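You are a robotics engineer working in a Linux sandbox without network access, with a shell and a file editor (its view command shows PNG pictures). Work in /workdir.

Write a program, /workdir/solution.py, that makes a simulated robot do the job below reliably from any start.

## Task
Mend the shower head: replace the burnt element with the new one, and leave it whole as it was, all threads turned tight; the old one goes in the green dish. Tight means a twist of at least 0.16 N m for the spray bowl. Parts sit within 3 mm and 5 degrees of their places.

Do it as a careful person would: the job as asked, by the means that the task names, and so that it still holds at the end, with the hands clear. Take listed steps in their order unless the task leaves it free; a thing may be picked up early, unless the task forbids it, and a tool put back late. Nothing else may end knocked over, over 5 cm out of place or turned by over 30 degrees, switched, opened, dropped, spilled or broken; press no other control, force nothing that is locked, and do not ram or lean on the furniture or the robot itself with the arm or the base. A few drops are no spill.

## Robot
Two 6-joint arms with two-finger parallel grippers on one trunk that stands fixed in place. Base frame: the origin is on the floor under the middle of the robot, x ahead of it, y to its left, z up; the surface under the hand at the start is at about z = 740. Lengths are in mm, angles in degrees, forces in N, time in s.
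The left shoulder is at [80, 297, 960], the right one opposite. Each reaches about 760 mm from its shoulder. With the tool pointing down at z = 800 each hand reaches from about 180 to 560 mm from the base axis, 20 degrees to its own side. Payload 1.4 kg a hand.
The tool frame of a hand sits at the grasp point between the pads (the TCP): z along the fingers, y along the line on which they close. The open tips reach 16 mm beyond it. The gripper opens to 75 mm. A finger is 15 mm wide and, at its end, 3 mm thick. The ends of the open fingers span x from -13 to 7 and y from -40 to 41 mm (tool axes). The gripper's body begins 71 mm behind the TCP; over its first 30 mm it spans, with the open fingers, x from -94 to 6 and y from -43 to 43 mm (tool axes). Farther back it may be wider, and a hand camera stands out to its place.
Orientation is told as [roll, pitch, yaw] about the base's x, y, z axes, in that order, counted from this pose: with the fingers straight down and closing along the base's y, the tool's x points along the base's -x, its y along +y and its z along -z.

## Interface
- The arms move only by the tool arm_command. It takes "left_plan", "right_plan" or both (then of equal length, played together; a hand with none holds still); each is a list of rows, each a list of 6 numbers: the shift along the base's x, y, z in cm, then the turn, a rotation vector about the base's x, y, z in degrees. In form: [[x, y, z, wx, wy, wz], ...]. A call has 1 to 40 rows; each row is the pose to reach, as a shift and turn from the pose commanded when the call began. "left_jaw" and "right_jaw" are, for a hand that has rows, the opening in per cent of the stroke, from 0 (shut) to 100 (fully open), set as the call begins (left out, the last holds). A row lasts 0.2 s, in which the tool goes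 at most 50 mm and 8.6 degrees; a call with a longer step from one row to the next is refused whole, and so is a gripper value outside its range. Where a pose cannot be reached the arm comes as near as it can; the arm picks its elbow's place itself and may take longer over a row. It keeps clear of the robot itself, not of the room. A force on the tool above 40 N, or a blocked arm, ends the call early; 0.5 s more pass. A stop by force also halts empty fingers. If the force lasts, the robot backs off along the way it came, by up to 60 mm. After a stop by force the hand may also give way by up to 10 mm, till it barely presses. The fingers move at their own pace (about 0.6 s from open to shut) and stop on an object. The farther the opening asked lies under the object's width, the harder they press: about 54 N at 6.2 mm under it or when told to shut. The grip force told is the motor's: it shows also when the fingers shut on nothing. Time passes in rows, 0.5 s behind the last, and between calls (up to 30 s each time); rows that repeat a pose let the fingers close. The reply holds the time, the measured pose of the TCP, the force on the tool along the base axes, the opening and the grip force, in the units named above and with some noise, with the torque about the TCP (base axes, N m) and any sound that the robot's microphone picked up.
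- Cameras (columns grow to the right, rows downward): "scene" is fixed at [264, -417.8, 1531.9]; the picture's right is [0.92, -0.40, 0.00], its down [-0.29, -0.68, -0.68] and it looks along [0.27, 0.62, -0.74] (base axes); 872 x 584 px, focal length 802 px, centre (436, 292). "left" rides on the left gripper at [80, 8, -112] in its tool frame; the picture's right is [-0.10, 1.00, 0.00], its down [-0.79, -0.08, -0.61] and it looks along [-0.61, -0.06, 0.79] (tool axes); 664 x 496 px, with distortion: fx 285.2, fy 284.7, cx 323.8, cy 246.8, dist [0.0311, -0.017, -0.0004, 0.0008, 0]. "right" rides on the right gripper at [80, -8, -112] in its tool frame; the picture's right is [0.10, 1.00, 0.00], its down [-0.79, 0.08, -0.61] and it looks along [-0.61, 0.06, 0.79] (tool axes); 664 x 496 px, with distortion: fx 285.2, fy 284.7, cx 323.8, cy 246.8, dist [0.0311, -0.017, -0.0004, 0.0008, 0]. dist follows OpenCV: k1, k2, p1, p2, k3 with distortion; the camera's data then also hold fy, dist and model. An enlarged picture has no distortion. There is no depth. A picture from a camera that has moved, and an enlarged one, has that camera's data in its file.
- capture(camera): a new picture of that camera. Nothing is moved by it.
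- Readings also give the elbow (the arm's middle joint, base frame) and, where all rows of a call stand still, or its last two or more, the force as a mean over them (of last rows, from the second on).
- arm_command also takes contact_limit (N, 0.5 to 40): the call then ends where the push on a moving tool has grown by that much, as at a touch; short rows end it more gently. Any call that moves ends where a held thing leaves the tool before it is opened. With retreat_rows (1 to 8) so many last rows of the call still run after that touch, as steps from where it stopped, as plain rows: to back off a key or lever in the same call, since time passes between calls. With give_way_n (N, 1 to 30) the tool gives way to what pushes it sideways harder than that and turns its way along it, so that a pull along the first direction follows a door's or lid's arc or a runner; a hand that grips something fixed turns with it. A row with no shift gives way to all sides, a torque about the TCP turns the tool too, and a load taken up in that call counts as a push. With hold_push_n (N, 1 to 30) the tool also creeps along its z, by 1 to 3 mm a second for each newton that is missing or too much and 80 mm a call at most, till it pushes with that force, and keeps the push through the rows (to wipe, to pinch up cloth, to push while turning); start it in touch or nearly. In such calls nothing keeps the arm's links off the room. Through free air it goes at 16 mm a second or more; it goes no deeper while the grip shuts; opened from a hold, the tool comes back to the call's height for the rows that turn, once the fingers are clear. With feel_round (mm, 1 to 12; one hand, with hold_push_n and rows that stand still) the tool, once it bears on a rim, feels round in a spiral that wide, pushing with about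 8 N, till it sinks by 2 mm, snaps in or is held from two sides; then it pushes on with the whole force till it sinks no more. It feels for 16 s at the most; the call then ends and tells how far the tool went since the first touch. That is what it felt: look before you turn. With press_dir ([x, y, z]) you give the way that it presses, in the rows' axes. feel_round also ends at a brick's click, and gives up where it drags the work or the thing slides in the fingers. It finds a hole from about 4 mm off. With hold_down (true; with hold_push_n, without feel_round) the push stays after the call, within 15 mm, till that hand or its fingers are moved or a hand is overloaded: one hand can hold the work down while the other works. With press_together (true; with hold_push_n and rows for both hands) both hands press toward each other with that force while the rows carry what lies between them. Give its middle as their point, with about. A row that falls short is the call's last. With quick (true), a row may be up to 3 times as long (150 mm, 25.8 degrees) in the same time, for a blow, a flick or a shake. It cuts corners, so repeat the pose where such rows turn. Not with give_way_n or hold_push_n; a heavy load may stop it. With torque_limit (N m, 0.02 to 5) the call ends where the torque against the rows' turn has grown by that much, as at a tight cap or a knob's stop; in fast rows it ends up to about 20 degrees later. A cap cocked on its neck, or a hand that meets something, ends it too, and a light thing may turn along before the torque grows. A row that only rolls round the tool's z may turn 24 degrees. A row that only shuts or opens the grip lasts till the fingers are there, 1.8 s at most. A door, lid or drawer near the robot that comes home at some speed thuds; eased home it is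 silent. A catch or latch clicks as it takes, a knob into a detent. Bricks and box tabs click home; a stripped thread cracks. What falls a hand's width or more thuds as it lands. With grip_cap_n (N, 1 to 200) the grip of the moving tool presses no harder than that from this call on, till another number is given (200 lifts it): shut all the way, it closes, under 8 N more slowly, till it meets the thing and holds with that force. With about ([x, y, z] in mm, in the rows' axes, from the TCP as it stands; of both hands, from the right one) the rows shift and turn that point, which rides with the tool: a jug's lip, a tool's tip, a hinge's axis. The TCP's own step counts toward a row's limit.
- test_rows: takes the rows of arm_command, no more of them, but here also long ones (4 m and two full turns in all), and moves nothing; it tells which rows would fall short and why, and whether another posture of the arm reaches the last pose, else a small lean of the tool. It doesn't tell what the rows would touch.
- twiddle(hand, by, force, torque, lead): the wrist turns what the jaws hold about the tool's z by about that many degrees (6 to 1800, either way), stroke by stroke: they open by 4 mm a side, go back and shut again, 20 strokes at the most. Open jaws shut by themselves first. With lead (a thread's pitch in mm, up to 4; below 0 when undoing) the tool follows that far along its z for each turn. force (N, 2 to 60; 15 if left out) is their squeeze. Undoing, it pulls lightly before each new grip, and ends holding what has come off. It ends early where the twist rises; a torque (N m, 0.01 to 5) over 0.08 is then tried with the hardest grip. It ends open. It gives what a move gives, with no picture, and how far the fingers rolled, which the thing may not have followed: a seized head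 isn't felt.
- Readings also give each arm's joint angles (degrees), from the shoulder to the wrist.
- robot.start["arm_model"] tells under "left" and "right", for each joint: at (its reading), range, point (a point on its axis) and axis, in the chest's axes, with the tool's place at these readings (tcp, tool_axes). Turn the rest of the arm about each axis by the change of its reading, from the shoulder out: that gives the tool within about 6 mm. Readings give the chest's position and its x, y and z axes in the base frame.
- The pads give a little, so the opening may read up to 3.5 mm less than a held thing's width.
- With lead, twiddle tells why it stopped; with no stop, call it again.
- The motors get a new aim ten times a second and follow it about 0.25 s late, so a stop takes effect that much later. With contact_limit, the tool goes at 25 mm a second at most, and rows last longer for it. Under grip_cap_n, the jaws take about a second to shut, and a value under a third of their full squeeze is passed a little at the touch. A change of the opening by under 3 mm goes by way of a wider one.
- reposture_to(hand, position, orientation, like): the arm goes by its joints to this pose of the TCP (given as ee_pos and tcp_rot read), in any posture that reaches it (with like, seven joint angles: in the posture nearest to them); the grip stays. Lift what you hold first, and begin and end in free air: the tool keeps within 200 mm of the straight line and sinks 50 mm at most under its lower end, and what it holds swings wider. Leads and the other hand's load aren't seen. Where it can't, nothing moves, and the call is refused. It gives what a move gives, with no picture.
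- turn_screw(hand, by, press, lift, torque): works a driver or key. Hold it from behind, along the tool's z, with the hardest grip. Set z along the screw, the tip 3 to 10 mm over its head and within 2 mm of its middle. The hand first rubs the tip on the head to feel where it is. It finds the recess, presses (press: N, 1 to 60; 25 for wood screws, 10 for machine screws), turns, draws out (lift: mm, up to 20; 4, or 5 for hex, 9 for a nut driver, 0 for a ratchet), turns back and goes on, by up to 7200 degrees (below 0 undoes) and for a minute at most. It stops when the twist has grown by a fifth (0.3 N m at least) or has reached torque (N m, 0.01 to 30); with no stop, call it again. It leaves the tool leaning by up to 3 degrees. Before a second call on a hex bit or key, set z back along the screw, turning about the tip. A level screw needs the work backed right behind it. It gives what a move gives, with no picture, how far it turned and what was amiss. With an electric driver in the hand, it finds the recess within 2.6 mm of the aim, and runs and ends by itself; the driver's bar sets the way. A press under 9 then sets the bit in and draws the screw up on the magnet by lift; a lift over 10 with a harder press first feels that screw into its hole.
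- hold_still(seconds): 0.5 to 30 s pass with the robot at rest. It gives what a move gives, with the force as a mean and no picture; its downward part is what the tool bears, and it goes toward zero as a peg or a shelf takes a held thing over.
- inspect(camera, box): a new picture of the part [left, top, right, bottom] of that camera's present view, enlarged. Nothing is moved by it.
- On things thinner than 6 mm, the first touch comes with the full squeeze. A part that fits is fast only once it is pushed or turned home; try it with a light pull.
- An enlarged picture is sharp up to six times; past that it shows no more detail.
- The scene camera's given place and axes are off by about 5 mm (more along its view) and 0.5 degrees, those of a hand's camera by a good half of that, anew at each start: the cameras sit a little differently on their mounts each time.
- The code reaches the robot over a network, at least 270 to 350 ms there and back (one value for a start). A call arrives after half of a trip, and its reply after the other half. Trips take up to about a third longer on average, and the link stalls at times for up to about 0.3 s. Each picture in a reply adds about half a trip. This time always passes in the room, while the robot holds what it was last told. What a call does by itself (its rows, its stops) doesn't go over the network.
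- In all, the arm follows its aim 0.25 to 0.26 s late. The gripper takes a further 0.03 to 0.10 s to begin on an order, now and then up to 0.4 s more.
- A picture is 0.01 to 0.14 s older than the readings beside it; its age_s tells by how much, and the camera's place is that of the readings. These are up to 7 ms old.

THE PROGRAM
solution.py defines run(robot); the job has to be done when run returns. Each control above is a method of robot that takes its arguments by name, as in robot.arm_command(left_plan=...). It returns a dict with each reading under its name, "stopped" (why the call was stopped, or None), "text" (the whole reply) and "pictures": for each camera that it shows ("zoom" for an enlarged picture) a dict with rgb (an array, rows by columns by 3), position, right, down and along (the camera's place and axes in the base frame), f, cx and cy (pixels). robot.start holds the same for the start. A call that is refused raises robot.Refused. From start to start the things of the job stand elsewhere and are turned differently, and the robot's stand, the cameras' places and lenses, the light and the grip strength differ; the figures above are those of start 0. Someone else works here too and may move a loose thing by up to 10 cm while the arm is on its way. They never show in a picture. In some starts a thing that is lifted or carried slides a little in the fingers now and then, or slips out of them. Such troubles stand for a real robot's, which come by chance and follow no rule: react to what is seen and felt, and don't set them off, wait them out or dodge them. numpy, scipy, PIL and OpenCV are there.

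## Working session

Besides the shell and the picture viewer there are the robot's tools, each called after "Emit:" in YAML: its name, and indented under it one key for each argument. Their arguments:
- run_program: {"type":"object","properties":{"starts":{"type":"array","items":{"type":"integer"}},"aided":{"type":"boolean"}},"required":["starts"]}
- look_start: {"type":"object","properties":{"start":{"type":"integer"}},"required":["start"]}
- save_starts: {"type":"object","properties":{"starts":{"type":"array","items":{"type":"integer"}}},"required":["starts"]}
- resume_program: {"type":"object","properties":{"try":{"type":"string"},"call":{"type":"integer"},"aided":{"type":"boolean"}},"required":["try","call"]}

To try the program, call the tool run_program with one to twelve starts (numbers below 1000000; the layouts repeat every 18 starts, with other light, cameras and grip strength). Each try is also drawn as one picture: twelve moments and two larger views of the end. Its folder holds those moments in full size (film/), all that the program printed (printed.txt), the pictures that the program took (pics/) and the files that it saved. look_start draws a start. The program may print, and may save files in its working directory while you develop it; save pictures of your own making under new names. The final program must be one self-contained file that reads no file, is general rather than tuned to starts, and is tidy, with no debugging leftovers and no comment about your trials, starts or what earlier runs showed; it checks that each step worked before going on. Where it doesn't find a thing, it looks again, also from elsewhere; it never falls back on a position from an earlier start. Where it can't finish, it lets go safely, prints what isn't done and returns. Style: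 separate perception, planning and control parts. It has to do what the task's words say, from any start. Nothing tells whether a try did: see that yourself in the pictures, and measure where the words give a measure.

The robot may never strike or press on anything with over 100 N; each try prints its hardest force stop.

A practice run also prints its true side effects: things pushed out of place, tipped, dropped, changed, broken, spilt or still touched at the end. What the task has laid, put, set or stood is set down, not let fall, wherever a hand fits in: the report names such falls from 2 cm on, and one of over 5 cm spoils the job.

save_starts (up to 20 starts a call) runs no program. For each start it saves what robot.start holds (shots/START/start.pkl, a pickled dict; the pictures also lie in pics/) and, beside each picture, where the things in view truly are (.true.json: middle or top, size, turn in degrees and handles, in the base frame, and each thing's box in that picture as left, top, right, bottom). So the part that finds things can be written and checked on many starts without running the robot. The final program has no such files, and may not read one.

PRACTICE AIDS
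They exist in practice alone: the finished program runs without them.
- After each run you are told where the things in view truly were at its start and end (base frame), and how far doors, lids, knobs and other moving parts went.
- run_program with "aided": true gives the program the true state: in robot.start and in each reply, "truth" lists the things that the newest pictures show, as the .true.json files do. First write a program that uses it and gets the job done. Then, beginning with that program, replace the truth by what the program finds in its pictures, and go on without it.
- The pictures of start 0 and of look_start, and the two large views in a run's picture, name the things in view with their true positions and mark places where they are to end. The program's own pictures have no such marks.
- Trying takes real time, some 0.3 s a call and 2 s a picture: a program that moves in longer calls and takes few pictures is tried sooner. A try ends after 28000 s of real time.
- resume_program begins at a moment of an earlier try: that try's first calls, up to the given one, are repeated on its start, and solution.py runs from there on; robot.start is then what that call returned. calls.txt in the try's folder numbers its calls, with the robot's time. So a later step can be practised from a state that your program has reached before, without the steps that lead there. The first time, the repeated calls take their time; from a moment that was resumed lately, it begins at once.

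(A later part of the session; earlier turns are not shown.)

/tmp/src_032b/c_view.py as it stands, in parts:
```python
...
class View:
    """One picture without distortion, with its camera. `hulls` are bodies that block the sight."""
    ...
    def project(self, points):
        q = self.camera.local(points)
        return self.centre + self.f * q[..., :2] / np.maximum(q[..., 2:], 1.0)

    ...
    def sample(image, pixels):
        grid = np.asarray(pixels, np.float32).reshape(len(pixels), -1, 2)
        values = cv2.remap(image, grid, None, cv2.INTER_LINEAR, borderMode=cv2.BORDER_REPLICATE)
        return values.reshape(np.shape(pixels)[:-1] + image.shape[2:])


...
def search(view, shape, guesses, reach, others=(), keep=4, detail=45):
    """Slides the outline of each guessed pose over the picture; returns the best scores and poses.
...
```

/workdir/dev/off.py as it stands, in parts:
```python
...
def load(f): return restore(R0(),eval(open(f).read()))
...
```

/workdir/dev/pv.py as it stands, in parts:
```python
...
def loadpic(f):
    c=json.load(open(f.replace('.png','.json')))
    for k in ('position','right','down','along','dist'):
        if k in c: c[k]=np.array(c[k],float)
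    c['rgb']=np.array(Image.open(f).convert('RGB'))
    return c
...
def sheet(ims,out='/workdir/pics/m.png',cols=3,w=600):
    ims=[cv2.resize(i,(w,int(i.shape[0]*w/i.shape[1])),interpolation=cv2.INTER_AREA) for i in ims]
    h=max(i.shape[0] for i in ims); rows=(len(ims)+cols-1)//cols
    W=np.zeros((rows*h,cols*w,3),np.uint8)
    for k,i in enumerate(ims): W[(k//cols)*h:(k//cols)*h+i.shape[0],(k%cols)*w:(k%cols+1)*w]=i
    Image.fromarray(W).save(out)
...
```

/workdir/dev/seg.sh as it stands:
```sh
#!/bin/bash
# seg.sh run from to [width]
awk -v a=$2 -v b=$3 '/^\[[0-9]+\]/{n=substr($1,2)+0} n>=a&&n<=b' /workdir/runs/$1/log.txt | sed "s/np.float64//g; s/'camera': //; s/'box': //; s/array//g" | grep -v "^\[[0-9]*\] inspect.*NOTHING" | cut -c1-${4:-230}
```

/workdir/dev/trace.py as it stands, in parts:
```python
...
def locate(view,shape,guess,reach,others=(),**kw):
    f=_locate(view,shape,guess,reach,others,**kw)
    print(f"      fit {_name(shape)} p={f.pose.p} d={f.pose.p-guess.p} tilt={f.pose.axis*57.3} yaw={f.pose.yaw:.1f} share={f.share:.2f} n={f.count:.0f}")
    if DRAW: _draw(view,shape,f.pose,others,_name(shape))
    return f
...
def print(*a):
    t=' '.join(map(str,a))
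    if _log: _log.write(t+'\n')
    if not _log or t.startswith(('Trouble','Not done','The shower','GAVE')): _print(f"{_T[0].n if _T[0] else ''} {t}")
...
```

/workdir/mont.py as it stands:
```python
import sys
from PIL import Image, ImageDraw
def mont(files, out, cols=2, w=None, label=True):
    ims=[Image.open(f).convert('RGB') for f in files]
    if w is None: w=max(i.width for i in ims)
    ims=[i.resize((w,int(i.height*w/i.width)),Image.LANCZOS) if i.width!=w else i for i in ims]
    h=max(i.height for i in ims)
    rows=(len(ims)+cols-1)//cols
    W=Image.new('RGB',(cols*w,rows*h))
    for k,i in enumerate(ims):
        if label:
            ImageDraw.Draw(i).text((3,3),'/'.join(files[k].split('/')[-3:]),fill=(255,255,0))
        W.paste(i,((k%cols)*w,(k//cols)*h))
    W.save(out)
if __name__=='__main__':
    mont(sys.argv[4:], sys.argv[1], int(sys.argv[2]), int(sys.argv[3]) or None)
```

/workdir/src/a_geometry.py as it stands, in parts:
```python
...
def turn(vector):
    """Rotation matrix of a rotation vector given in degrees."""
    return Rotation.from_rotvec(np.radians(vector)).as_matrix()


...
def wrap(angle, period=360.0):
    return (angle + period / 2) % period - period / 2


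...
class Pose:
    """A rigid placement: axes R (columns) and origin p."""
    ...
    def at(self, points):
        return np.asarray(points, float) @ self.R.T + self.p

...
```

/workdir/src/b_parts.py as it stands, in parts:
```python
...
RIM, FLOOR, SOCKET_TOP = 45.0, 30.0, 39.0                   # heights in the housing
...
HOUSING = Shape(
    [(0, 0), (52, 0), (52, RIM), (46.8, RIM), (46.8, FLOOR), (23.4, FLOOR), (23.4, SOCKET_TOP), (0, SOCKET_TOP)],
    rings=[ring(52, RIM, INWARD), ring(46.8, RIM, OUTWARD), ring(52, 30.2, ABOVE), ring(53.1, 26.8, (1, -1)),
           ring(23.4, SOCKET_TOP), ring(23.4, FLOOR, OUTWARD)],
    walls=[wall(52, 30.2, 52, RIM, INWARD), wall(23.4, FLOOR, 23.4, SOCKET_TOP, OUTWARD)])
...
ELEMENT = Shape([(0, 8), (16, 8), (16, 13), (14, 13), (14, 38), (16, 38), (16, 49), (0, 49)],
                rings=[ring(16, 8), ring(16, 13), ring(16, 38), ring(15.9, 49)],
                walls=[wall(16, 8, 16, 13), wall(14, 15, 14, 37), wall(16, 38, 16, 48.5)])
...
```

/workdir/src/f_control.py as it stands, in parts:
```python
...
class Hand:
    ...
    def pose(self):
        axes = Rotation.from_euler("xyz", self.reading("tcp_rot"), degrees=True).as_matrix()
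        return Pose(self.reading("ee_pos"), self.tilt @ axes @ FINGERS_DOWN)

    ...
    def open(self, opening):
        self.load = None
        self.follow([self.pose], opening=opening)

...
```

```bash
cd /workdir; grep -n "bowl_height\|take\b" runs/034_start40/log.txt | cut -c1-200 | tail -24; dev/seg.sh 034_start40 340 420 200 | grep -v "inspect\|fit \|dots" | tail -42; tail -5 runs/034_start40/printed.txt | cut -c1-600
```

```text
109:    take ('spray bowl', 360, None)
122:    take ('spray bowl', 480, None)
135:    take ('spray bowl', 600, None)
148:    take ('spray bowl', 720, None)
161:    take ('spray bowl', 840, None)
169:    bowl_height (np.float64(56.8), 960, None)
203:    take ('chamber', 900, None)
241:    take ('burnt element', 900, None)
292:    take ('new element', 900, None)
475:    take ('chamber', 900, None)
548:    take ('spray bowl', 900, None)
649:    take ('spray bowl', 821, None)
662:    take ('spray bowl', 701, None)
675:    take ('spray bowl', 581, None)
688:    take ('spray bowl', 461, None)
695:    bowl_height (np.float64(39.2), 342, None)
707:    take ('spray bowl', 342, None)
714:    bowl_height (np.float64(38.0), 221, None)
726:    take ('spray bowl', 221, None)
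733:    bowl_height (np.float64(37.5), 102, None)
749:    take ('spray bowl', 102, None)
756:    bowl_height (np.float64(36.4), -18, None)
768:    take ('spray bowl', -18, None)
775:    bowl_height (np.float64(35.4), -72, None)
    bowl_height ((38.0), 221, None)
[342] t=793.1 arm_ left 2 [0. 0. 0. 0. 0. 0.] {'left_jaw': 76.0} -> p=[479.0, 144.9, 868.4] r=[1.0, -32.5, -82.5] F=[1.9, -1.0, 0.6] Tz=0.01 w=56.9 g=0.1 
[343] t=799.7 arm_ left 29 [ -3.3  -6.5  19.4   0.8   1.8 120.2]  -> p=[472.0, 140.2, 889.9] r=[1.2, -31.3, 36.8] F=[0.3, 0.3, 1.1] Tz=-0.02 w=56.9 g=0.1 
[345] t=803.2 arm_ left 8 [ -2.3  -4.3 -19.8   0.8  -2.    0.8]  -> p=[468.6, 133.4, 868.3] r=[0.0, -32.3, 38.0] F=[0.2, 0.7, 1.2] Tz=-0.06 w=56.9 g=0.1 
[347] t=806.4 arm_ left 2 [0. 0. 0. 0. 0. 0.] {'grip_cap_n': 40.0, 'left_jaw': 0.0} -> p=[468.9, 133.3, 868.0] r=[0.1, -32.7, 38.0] F=[-1.7, 0.9, 2.5] Tz=0.0 w=33.2 g=33.4 
      TRUE [('spray bowl', [475.0, 141.0, 826.0], 131.0, 0)]
    take ('spray bowl', 221, None)
[348] t=812.5 arm_ left 26 [   4.3    8.9   -0.7    0.8    0.8 -121.1] {'torque_limit': 0.25} -> p=[479.1, 143.8, 867.0] r=[1.2, -31.7, -82.2] F=[-3.2, 0.3, 0.4] Tz=0.07 w=33.2 g=33.9 
      TRUE [('spray bowl', [476.0, 141.0, 826.0], 11.0, 1), ('shower housing', [506.0, 141.0, 775.0], -91.0, 1)]
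    bowl_height ((37.5), 102, None)
[350] t=815.4 arm_ left 2 [0. 0. 0. 0. 0. 0.] {'left_jaw': 76.0} -> p=[476.3, 143.4, 866.9] r=[0.5, -31.9, -82.2] F=[-1.9, -0.2, -0.2] Tz=0.03 w=57.1 g=0.1 
[351] t=822.0 arm_ left 29 [  0.1  -7.3  20.    1.    0.9 120.2]  -> p=[473.8, 135.5, 889.0] r=[1.2, -31.1, 36.7] F=[-1.5, 2.0, 1.6] Tz=-0.05 w=57.1 g=0.0 
[353] t=825.5 arm_ left 8 [ -3.6   0.8 -19.7   1.   -2.2   0.9]  -> p=[470.0, 136.5, 869.2] r=[0.2, -33.0, 38.1] F=[-0.6, 0.3, 1.4] Tz=-0.01 w=57.1 g=0.0 
[355] t=828.9 arm_ left 8 [-1.1 -2.8  0.2  0.6 -0.   0.1]  -> p=[469.6, 132.4, 869.9] r=[0.6, -33.1, 37.8] F=[0.0, 0.4, 1.4] Tz=-0.04 w=57.1 g=0.1 
[357] t=832.2 arm_ left 2 [0. 0. 0. 0. 0. 0.] {'grip_cap_n': 40.0, 'left_jaw': 0.0} -> p=[469.0, 133.0, 869.0] r=[1.0, -33.3, 37.6] F=[-2.7, 1.5, 1.8] Tz=-0.05 w=33.0 g=33.6 
      TRUE [('spray bowl', [475.0, 141.0, 826.0], 11.0, 0)]
    take ('spray bowl', 102, None)
[358] t=838.3 arm_ left 26 [   4.3    8.9   -0.7    0.8    0.8 -121.1] {'torque_limit': 0.25} -> p=[478.8, 144.2, 867.5] r=[2.1, -32.7, -82.6] F=[-3.4, -1.1, -0.1] Tz=0.04 w=33.0 g=34.0 
      TRUE [('spray bowl', [476.0, 141.0, 825.0], -109.0, 1), ('shower housing', [506.0, 141.0, 775.0], -91.0, 1)]
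    bowl_height ((36.4), -18, None)
[360] t=841.2 arm_ left 2 [0. 0. 0. 0. 0. 0.] {'left_jaw': 76.0} -> p=[476.4, 143.6, 867.8] r=[1.5, -32.8, -82.7] F=[-2.1, -0.3, 0.2] Tz=0.02 w=57.1 g=0.1 
[361] t=847.9 arm_ left 29 [  0.2  -7.3  17.9   0.4   2.3 120.2]  -> p=[473.5, 136.6, 887.0] r=[1.1, -31.3, 37.1] F=[-1.2, 0.3, 1.8] Tz=-0.05 w=57.1 g=0.1 
[363] t=851.7 arm_ left 8 [ -3.5  -0.5 -18.5   0.9  -2.    0.6]  -> p=[469.0, 133.8, 867.1] r=[0.2, -32.7, 37.9] F=[0.3, 0.5, 1.0] Tz=-0.05 w=57.1 g=0.1 
[365] t=854.8 arm_ left 2 [0. 0. 0. 0. 0. 0.] {'grip_cap_n': 40.0, 'left_jaw': 0.0} -> p=[469.5, 134.5, 866.9] r=[0.2, -32.8, 38.0] F=[-2.7, 2.6, 1.4] Tz=-0.04 w=33.0 g=33.9 
      TRUE [('spray bowl', [475.0, 142.0, 825.0], -109.0, 0)]
    take ('spray bowl', -18, None)
[366] t=858.5 arm_ left 26 [   4.3    8.9   -0.7    0.8    0.8 -121.1] {'torque_limit': 0.25} -> p=[471.7, 141.8, 868.1] r=[0.3, -32.6, -16.3] F=[0.2, -0.6, -2.1] Tz=-0.15 w=33.0 g=34.9 ['stopped in r
      TRUE [('spray bowl', [475.0, 142.0, 825.0], -163.0, 1), ('shower housing', [506.0, 141.0, 775.0], -91.0, 1)]
    bowl_height ((35.4), -72, None)
[368] t=861.2 arm_ left 2 [ 0.1  0.2  0.   0.   0.  -2.5]  -> p=[472.3, 143.3, 868.1] r=[0.1, -32.6, -16.2] F=[-1.6, -1.0, -1.0] Tz=0.14 w=33.0 g=34.6 
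[369] t=862.5 arm_ left 2 [ 0.1  0.2  0.   0.   0.  -2.5]  -> p=[472.4, 143.6, 868.2] r=[-0.1, -32.6, -17.5] F=[2.4, -2.0, 0.1] Tz=0.35 w=33.0 g=34.6 
[370] t=863.8 arm_ left 2 [ 0.1  0.2  0.  -0.   0.  -2.5]  -> p=[472.4, 143.6, 868.3] r=[0.0, -32.6, -20.0] F=[3.3, -1.5, -1.7] Tz=0.37 w=33.0 g=35.2 
[371] t=865.0 arm_ left 2 [ 0.1  0.2  0.  -0.  -0.  -2.5]  -> p=[473.0, 144.2, 868.3] r=[-0.2, -32.6, -22.3] F=[-3.0, 0.8, -4.4] Tz=0.37 w=33.0 g=35.0 
[372] t=866.2 arm_ left 2 [ 0.1  0.2  0.   0.   0.  -2.5]  -> p=[473.1, 144.7, 868.1] r=[-0.4, -32.6, -23.4] F=[-0.4, -0.1, -0.6] Tz=0.59 w=33.0 g=34.5 
[373] t=867.7 arm_ left 2 [0. 0. 0. 0. 0. 0.] {'left_jaw': 76.0} -> p=[473.2, 143.9, 868.4] r=[0.2, -32.7, -26.5] F=[-0.9, -0.3, -0.7] Tz=0.06 w=57.0 g=0.1 
[374] t=869.4 arm_ left 4 [ 0.  0. 45.  0.  0.  0.]  -> p=[474.1, 143.5, 911.5] r=[0.2, -32.8, -26.6] F=[-1.1, -0.4, -1.3] Tz=0.04 w=57.0 g=0.0 
[375] t=870.7 hold left   {'seconds': 0.5} -> p=[473.7, 143.7, 911.5] r=[0.2, -32.7, -26.6] F=[-0.3, -0.3, -2.5] Tz=0.02 w=57.0 g=0.0 
=== checkpoint refit_bowl at call 375
##### withdraw t=870.7 undone=-79
[376] t=875.4 arm_ left 19 [-308.7  356.3   48.5   -9.    29.1   84.7] {'left_jaw': 100.0} -> p=[166.0, 501.6, 961.2] r=[-0.3, -5.5, 58.8] F=[0.2, 1.7, 2.0] Tz=-0.04 w=74.8 g=0.2 
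[377] t=880.7 arm_ right 22 [-221.7 -436.4  -40.7   -2.1   37.8 -122.5] {'right_jaw': 100.0} -> p=[166.6, -499.4, 961.5] r=[0.4, -5.3, -59.6] F=[0.2, -0.9, 1.5] Tz=-0.01 w=74.8 g=0.1 
The shower head is mended.
107 Trouble: the chamber slipped out of the fingers
229 Trouble: the new element isn't where it was
377 The shower head is mended.
```

```bash
cd /workdir/runs/034_start40; python /workdir/mont.py /workdir/pics/m.png 4 480 fit172* fit173* fit18[89]* fit21[89]* fit22[3-9]* fit24[12]*; ls fit1[789]* fit2[0-4]*
```

```text
fit170_060_HOUSING.jpg
fit172_061_ELEMENT.jpg
fit173_062_HOUSING.jpg
fit177_063_ELEMENT.jpg
fit178_064_HOUSING.jpg
fit179_065_ELEMENT.jpg
fit180_066_HOUSING.jpg
fit182_067_ELEMENT.jpg
fit183_068_HOUSING.jpg
fit185_069_ELEMENT.jpg
fit186_070_HOUSING.jpg
fit188_071_ELEMENT.jpg
fit189_072_HOUSING.jpg
fit193_073_ELEMENT.jpg
fit194_074_HOUSING.jpg
fit195_075_ELEMENT.jpg
fit196_076_HOUSING.jpg
fit198_077_ELEMENT.jpg
fit199_078_HOUSING.jpg
fit201_079_ELEMENT.jpg
fit202_080_HOUSING.jpg
fit204_081_ELEMENT.jpg
fit205_082_HOUSING.jpg
fit207_083_ELEMENT.jpg
fit208_084_ELEMENT.jpg
fit209_085_HOUSING.jpg
fit211_086_ELEMENT.jpg
fit212_087_HOUSING.jpg
fit214_088_ELEMENT.jpg
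fit215_089_HOUSING.jpg
fit217_090_ELEMENT.jpg
fit218_091_HOUSING.jpg
fit223_092_ELEMENT.jpg
fit224_093_ELEMENT.jpg
fit225_094_HOUSING.jpg
fit229_095_ELEMENT.jpg
fit234_096_CHAMBER.jpg
fit236_097_CHAMBER.jpg
fit238_098_CHAMBER.jpg
fit241_099_CHAMBER.jpg
fit242_100_HOUSING.jpg
fit244_101_CHAMBER.jpg
fit245_102_HOUSING.jpg
fit247_103_CHAMBER.jpg
fit248_104_HOUSING.jpg
fit249_105_CHAMBER.jpg
```

View /workdir/pics/m.png

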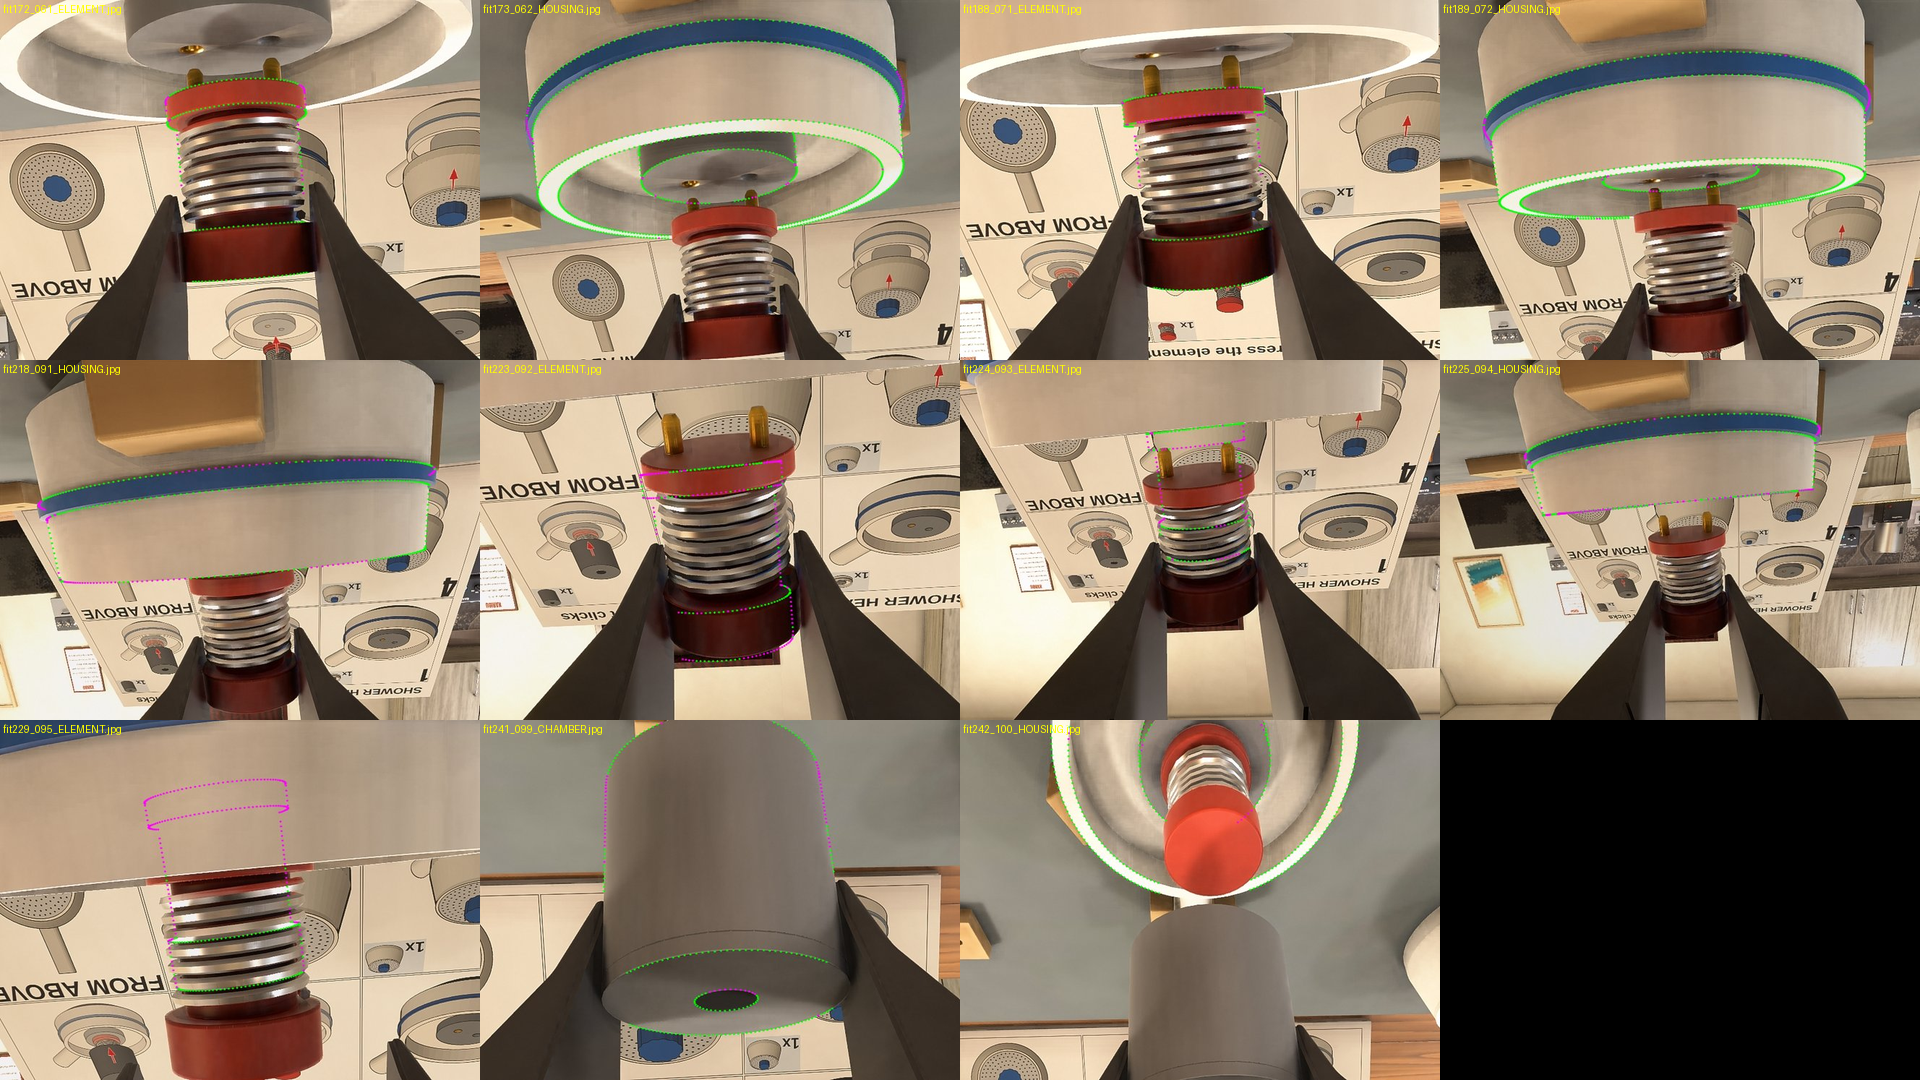

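```bash
cd /workdir; cat > dev/insdata.py <<'E'
exec(open('/workdir/dev/pv.py').read())
import re
def calls(run):
    f=f'/workdir/runs/{run}/log.txt'
    L=open(f if os.path.exists(f) else f'/workdir/runs/{run}/printed.txt').read().split('\n')
    pics=[p for p in sorted(glob.glob(f'/workdir/runs/{run}/pics/*.png'),key=lambda p:int(os.path.basename(p).split('_')[0])) if '/000_' not in p]
    ns=[int(re.match(r'\[(\d+)\]',l)[1]) for l in L if re.match(r'\[\d+\] (inspect|capture)',l)]
    assert len(ns)==len(pics),(len(ns),len(pics))
    return L,dict(zip(ns,pics))
def vec(s,key='p'): return np.array([float(x) for x in re.search(key+r'=\[([^\]]*)\]',s)[1].split()])
def cases(prefixes):
  for run in sorted(os.listdir('/workdir/runs')):
    if not run.startswith(prefixes): continue
    try: L,P=calls(run)
    except Exception as e: continue
    for i,l in enumerate(L):
        if l.strip().startswith('holes'):
            n=int(re.match(r'\[(\d+)\]',L[i-1])[1])
            back=L[max(i-12,0):i][::-1]
            try:
                tr=[x for x in back if 'TRUE' in x][0]; h=[x for x in back if 'fit HOUSING' in x][0]; e=[x for x in back if 'fit ELEMENT' in x][0]; pl=[x for x in back if 'pins' in x][0]
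            except IndexError: continue
            ty=lambda nm: float(re.search(r"'%s', \[[^\]]*\], (\S+),"%nm,tr)[1])
            yield dict(run=run,n=n,holes=P[n],pins=P[n-1],hpic=P[n-2],epic=P[n-3],hp=vec(h),ep=vec(e),y0=float(re.search(r'from (\S+)',l)[1]),yh=float(re.search(r'yaw=(\S+)',l)[1]),yp=float(re.search(r'yaw=(\S+)',pl)[1]),true=wrap(ty('new element')-ty('shower housing'),180),th=ty('shower housing')+90)
if __name__=='__main__':
    C=list(cases(('031','032','033','034')))
    for c in C: print(c['run'],c['n'],'pins',c['yp'],'holes',c['yh'],'from',c['y0'],'rel',round(wrap(c['yp']-c['yh'],180),1),'true',c['true'],'err',round(wrap(c['true']-c['yp']+c['yh'],180),1),'err0',round(wrap(c['true']-c['yp']+c['y0'],180),1),'true housing',c['th'])
    sheet([loadpic(c['holes'])['rgb'] for c in C[-12:]],cols=4,w=480)
E
python dev/insdata.py
```

```text
031_start18 187 pins 3.6 holes 4.4 from 1.9 rel -0.8 true 2.0 err 2.8 err0 0.3 true housing 0.0
032_start20 210 pins -0.9 holes 2.4 from -0.7 rel -3.3 true -2.0 err 1.3 err0 -1.8 true housing 1.0
032_start27 169 pins 179.3 holes -0.4 from -0.5 rel -0.3 true -2.0 err -1.7 err0 -1.8 true housing 1.0
032_start30 172 pins 7.5 holes 4.5 from 0.5 rel 3.0 true 4.0 err 1.0 err0 -3.0 true housing 1.0
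032_start32 171 pins -1.8 holes -0.8 from 0.4 rel -1.0 true -1.0 err 0.0 err0 1.2 true housing 0.0
032_start34 155 pins -0.4 holes -3.1 from -1.5 rel 2.7 true 1.0 err -1.7 err0 -0.1 true housing 1.0
032_start34 177 pins -2.8 holes 0.9 from -3.1 rel -3.7 true -2.0 err 1.7 err0 -2.3 true housing 1.0
034_start37 193 pins 0.1 holes 3.4 from -0.6 rel -3.3 true 0.0 err 3.3 err0 -0.7 true housing 1.0
034_start37 243 pins 4.4 holes 1.9 from 3.4 rel 2.5 true 6.0 err 3.5 err0 5.0 true housing 0.0
034_start39 170 pins -0.8 holes 4.6 from 1.1 rel -5.4 true -2.0 err 3.4 err0 -0.1 true housing 0.0
034_start39 222 pins 6.4 holes 18.6 from 4.6 rel -12.2 true 7.0 err 19.2 err0 5.2 true housing 1.0
034_start40 162 pins -0.8 holes 2.3 from 0.8 rel -3.1 true 1.0 err 4.1 err0 2.6 true housing 0.0
034_start43 175 pins -0.9 holes 1.6 from -1.4 rel -2.5 true 0.0 err 2.5 err0 -0.5 true housing 1.0
034_start44 169 pins -13.0 holes 3.9 from -0.1 rel -16.9 true -15.0 err 1.9 err0 -2.1 true housing 1.0
034_start46 159 pins -0.4 holes 2.3 from 1.3 rel -2.7 true -1.0 err 1.7 err0 0.7 true housing 1.0
034_start47 162 pins 2.6 holes 0.9 from 1.4 rel 1.7 true 2.0 err 0.3 err0 0.8 true housing 1.0
034_start49 167 pins 0.8 holes 0.2 from 1.7 rel 0.6 true 2.0 err 1.4 err0 2.9 true housing 1.0
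034_start51 169 pins -0.9 holes 0.1 from -1.4 rel -1.0 true 2.0 err 3.0 err0 1.5 true housing 1.0
034_start53 167 pins -1.1 holes 3.3 from 1.8 rel -4.4 true -2.0 err 2.4 err0 0.9 true housing 1.0
```

View /workdir/pics/m.png

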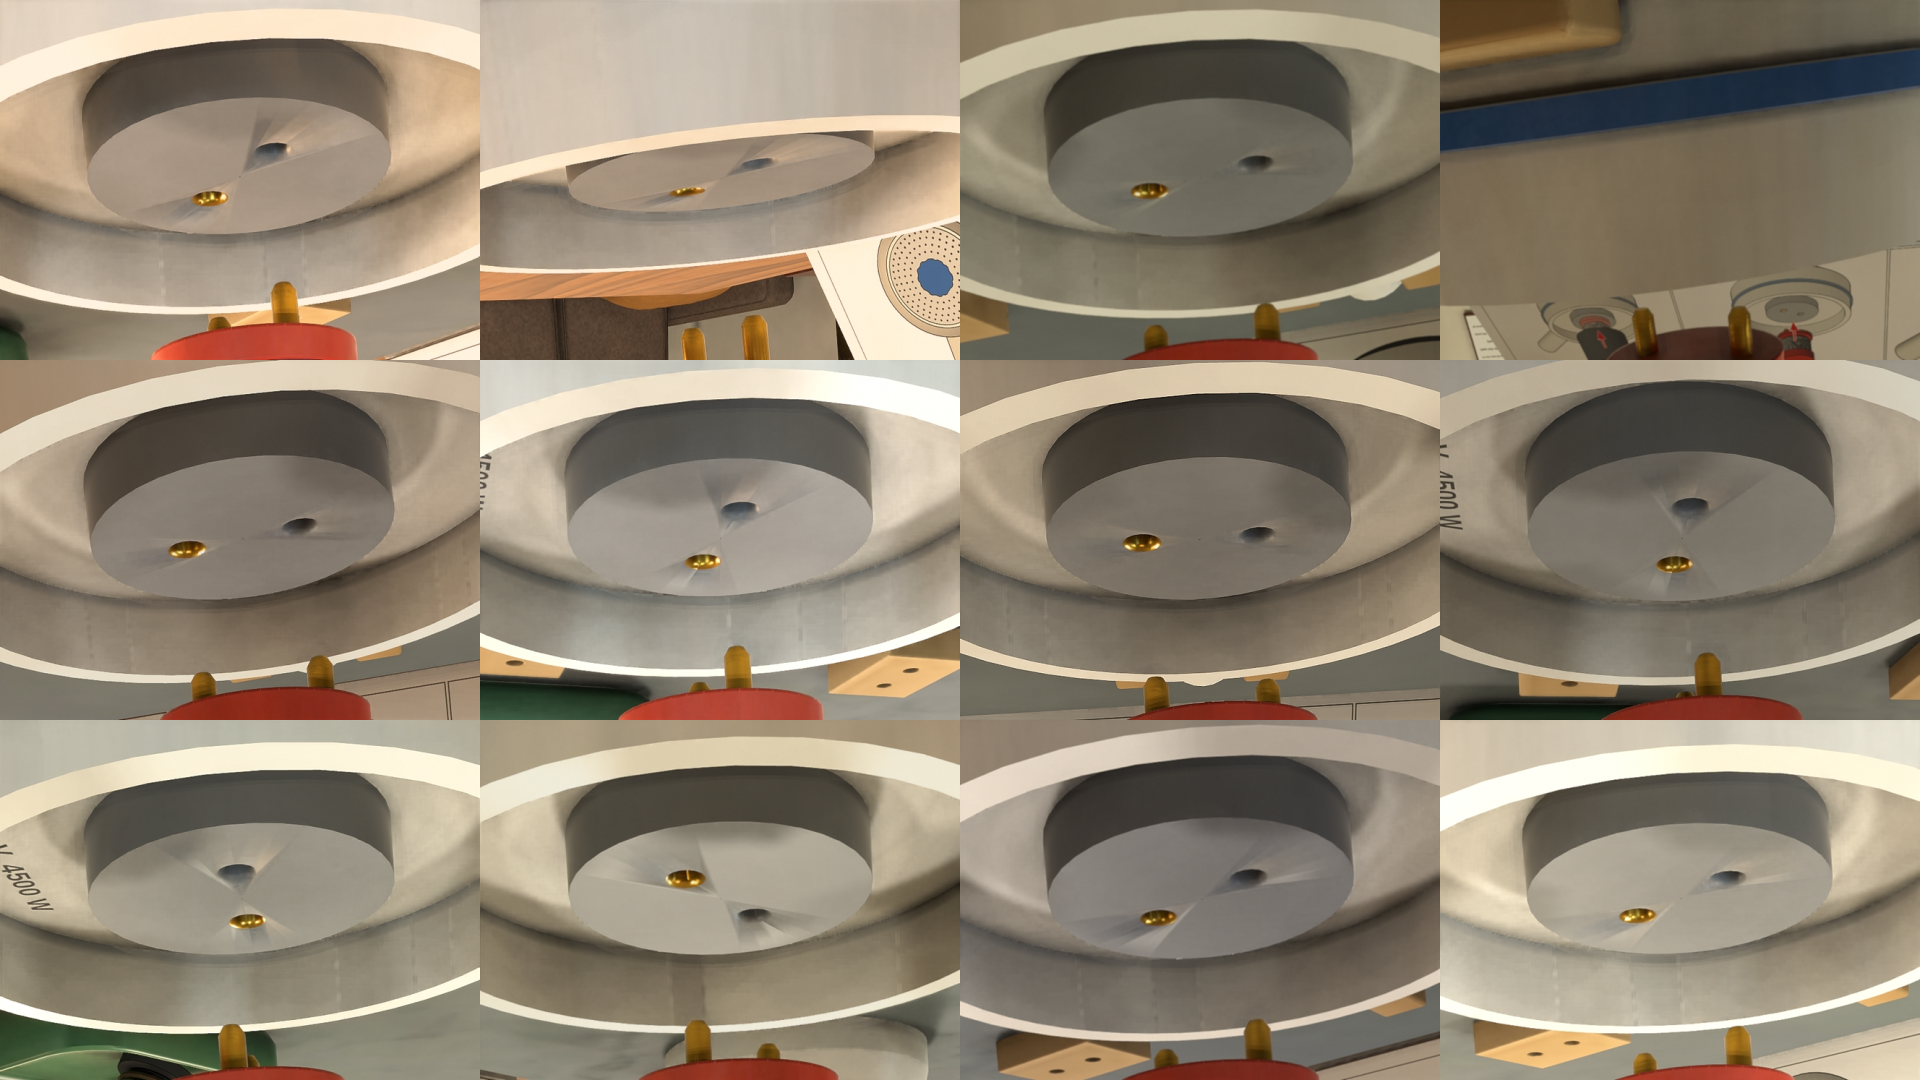

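```bash
cd /workdir; cat > dev/rect.py <<'E'
exec(open('/workdir/dev/insdata.py').read().split("if __name__")[0])
C=[c for c in cases(('031','032','033','034')) if (c['run'],c['n']) not in(('034_start39',222),('034_start37',243))]
ims=[];D=[]
for c in C:
    v0=View(loadpic(c['hpic'])); f0=locate(v0,HOUSING,Pose(c['hp'],turn(Z*c['y0'])),20,sway=(20,8,0.01))
    v=View(loadpic(c['holes'])); f=locate(v,HOUSING,f0.pose,2,sway=(1.0,0.3,0.01))
    ve=View(loadpic(c['epic'])); fe=locate(ve,ELEMENT,Pose(c['ep']),20,sway=(20,8,0.01))
    print(c['run'],round(f0.share,2),round(f.share,2),f.pose.p-f0.pose.p,round(fe.share,2))
    D.append((c,f0.pose.p,f0.pose.R,f.pose.p,f.pose.R,fe.pose.p,fe.pose.R))
    g=np.arange(-26,26,0.1); P=np.stack(np.broadcast_arrays(-g[:,None],-g[None,:],SOCKET_TOP+0*g[None,:]),-1)
    im=v.sample(v.rgb,v.project(f0.pose.at(P))).copy()
    for r,y in((23.4,0),(2.5,9),(2.5,-9)):
        for a in np.arange(0,360,15): cv2.circle(im,(int(260+10*(y+r*np.cos(np.radians(a)))),int(260+10*r*np.sin(np.radians(a)))),1,(0,255,0),-1)
    cv2.putText(im,c['run'],(5,20),0,.6,(255,255,0),2); ims.append(im)
pickle.dump(D,open('/tmp/ins.pkl','wb'))
sheet(ims[-15:],cols=5,w=390)
E
python dev/rect.py
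```

```text
031_start18 0.9 0.91 [-0.06 -0.07  0.09] 0.91
032_start20 0.92 0.95 [-0.16 -0.17  0.07] 0.92
032_start27 0.89 0.9 [ 0.04  0.21 -0.03] 0.91
032_start30 0.9 0.93 [-0.07  0.11  0.05] 0.86
032_start32 0.87 0.93 [-0.05 -0.04  0.09] 0.92
032_start34 0.9 0.92 [0.02 0.12 0.03] 0.93
032_start34 0.91 0.93 [-0.04  0.11  0.11] 0.93
034_start37 0.88 0.95 [-0.16  0.13  0.04] 0.9
034_start39 0.92 0.96 [ 0.03 -0.05  0.06] 0.82
034_start40 0.92 0.96 [-0.18  0.03  0.11] 0.91
034_start43 0.91 0.95 [-0.06  0.25  0.16] 0.91
034_start44 0.92 0.97 [-0.11 -0.1   0.07] 0.88
034_start46 0.91 0.93 [-0.09  0.16 -0.  ] 0.91
034_start47 0.92 0.96 [0.06 0.2  0.13] 0.91
034_start49 0.93 0.97 [-0.12 -0.26  0.14] 0.88
034_start51 0.93 0.95 [-0.02  0.01  0.07] 0.85
034_start53 0.9 0.98 [-0.15  0.11  0.12] 0.86
```

View /workdir/pics/m.png

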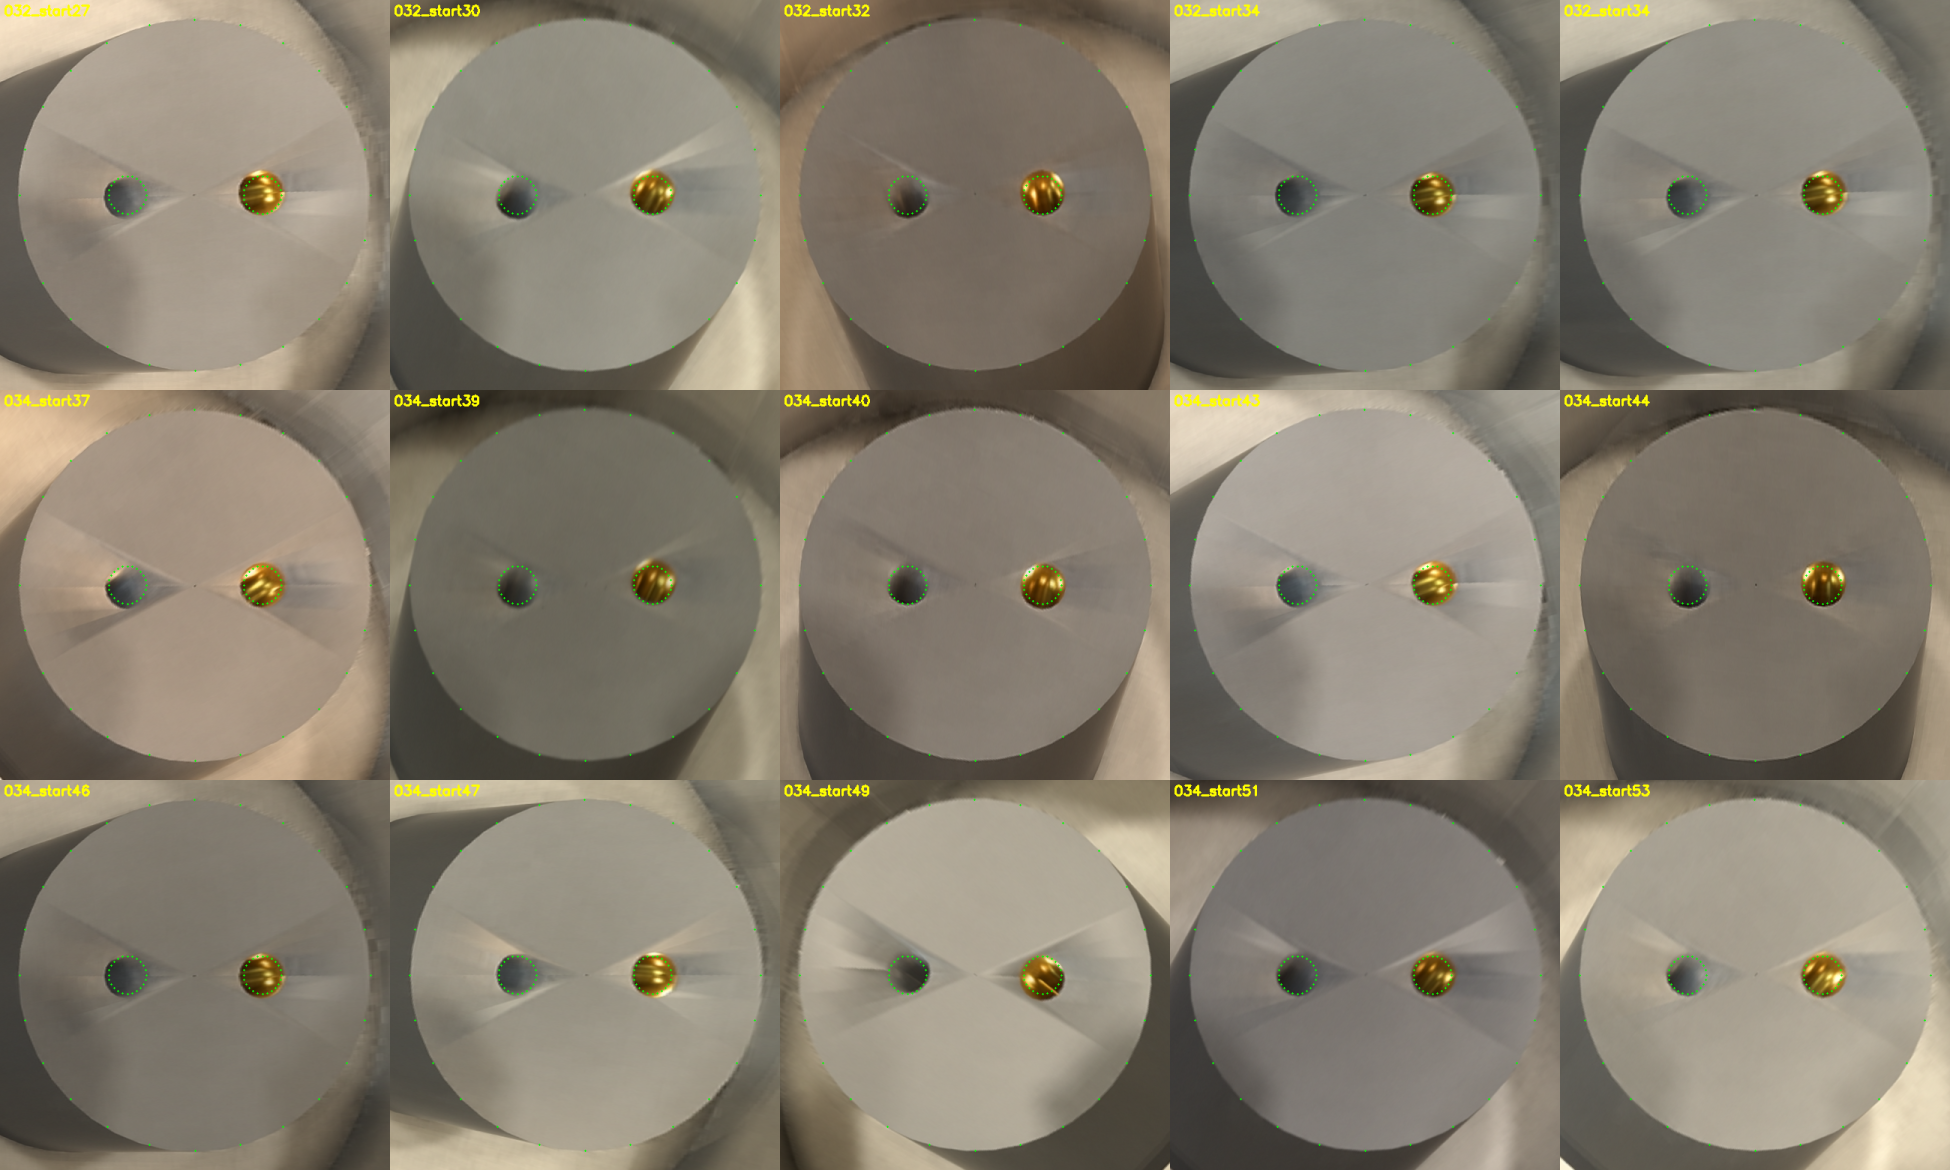

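```bash
cd /workdir; cat > dev/holes2.py <<'E'
exec(open('/workdir/dev/insdata.py').read().split("if __name__")[0])
D=pickle.load(open('/tmp/ins.pkl','rb'))
def holes(view,pose,R,which,mode):
    span = np.arange(-4.6, 4.7, 0.1)
    patch = np.array([[x, y, SOCKET_TOP] for x in span for y in span if np.hypot(x, y) < 4.6])
    inside = np.hypot(patch[:, 0], patch[:, 1]) < R
    def contrast(spin, y):
        tone = view.sample(view.tone, view.project(pose.at(patch + turn(Z * spin) @ Y * y)).reshape(-1,1,2))[:,0]
        d=tone - np.median(tone[~inside], 0)
        unlike = np.minimum(np.linalg.norm(d, axis=1), 0.3) if mode==0 else np.clip(d[:,1]-d[:,2],0,0.3)
        return unlike[inside].mean() - unlike[~inside].mean()
    return pose.yaw+max(np.arange(-14, 14.1, 0.25), key=lambda spin: sum(contrast(spin,y) for y in which))
E=[]
for c,p0,R0,p1,R1,pe,Re in D:
    v=View(loadpic(c['holes'])); r=[]
    for pose in (Pose(p0,R0),Pose(p1,R1)):
        for which,mode in (((9,-9),0),((-9,),0),((-9,),1),((9,),0)):
            r.append(holes(v,pose,2.9,which,mode)-pose.yaw+c['y0'])
    e=[wrap(c['true']-c['yp']+y,180) for y in r]; E.append(e)
    print(c['run'],np.round(e,1))
print(np.mean(E,0),np.std(E,0))
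sheet([loadpic(c['pins'])['rgb'] for c,*_ in D[-12:]],cols=4,w=480)
E
python dev/holes2.py
```

```text
031_start18 [ 1.  -0.5  1.3  1.3  1.3 -1.2  0.8  1.8]
032_start20 [ 0.5 -2.  -0.5  1.5  0.2 -1.8 -0.3  1. ]
032_start27 [ 0.2  0.9  0.2 -0.1  0.4 -0.6 -0.1  0.4]
032_start30 [-0.2 -2.  -0.2  0.  -0.2 -2.2 -0.5  0. ]
032_start32 [3.7 4.  4.  3.7 4.  3.  3.2 4.5]
032_start34 [ 0.4 -0.1  0.4  0.4  0.4 -0.6  0.4  0.7]
032_start34 [-0.3 -1.  -0.3 -0.  -0.  -1.3 -0.5 -0. ]
034_start37 [ 1.3  0.  -0.2  2.5  1.   0.5  0.3  1.8]
034_start39 [1.9 1.9 3.2 1.9 2.7 0.7 2.2 2.9]
034_start40 [1.6 0.6 1.8 1.6 2.1 0.1 1.3 2.1]
034_start43 [1.  0.8 1.2 1.2 1.5 0.2 0.8 2.2]
034_start44 [ 0.2  0.4 -0.1 -0.1 -0.1  0.2 -0.3 -0.1]
034_start46 [1.2 0.7 0.5 1.7 1.2 0.2 1.  1.5]
034_start47 [0.5 0.5 1.  0.5 0.5 0.  0.5 0.8]
034_start49 [ 0.4 -0.6  0.7  0.7  0.7 -1.3 -0.1  1.2]
034_start51 [ 1.5  0.2  2.2  1.8  2.  -0.5  1.5  2.5]
034_start53 [ 0.7  0.2  1.4  0.7  1.2 -0.6  0.7  1.4]
[ 0.91  0.24  0.97  1.13  1.1  -0.31  0.63  1.44] [0.93 1.35 1.23 1.01 1.07 1.15 0.97 1.15]
```

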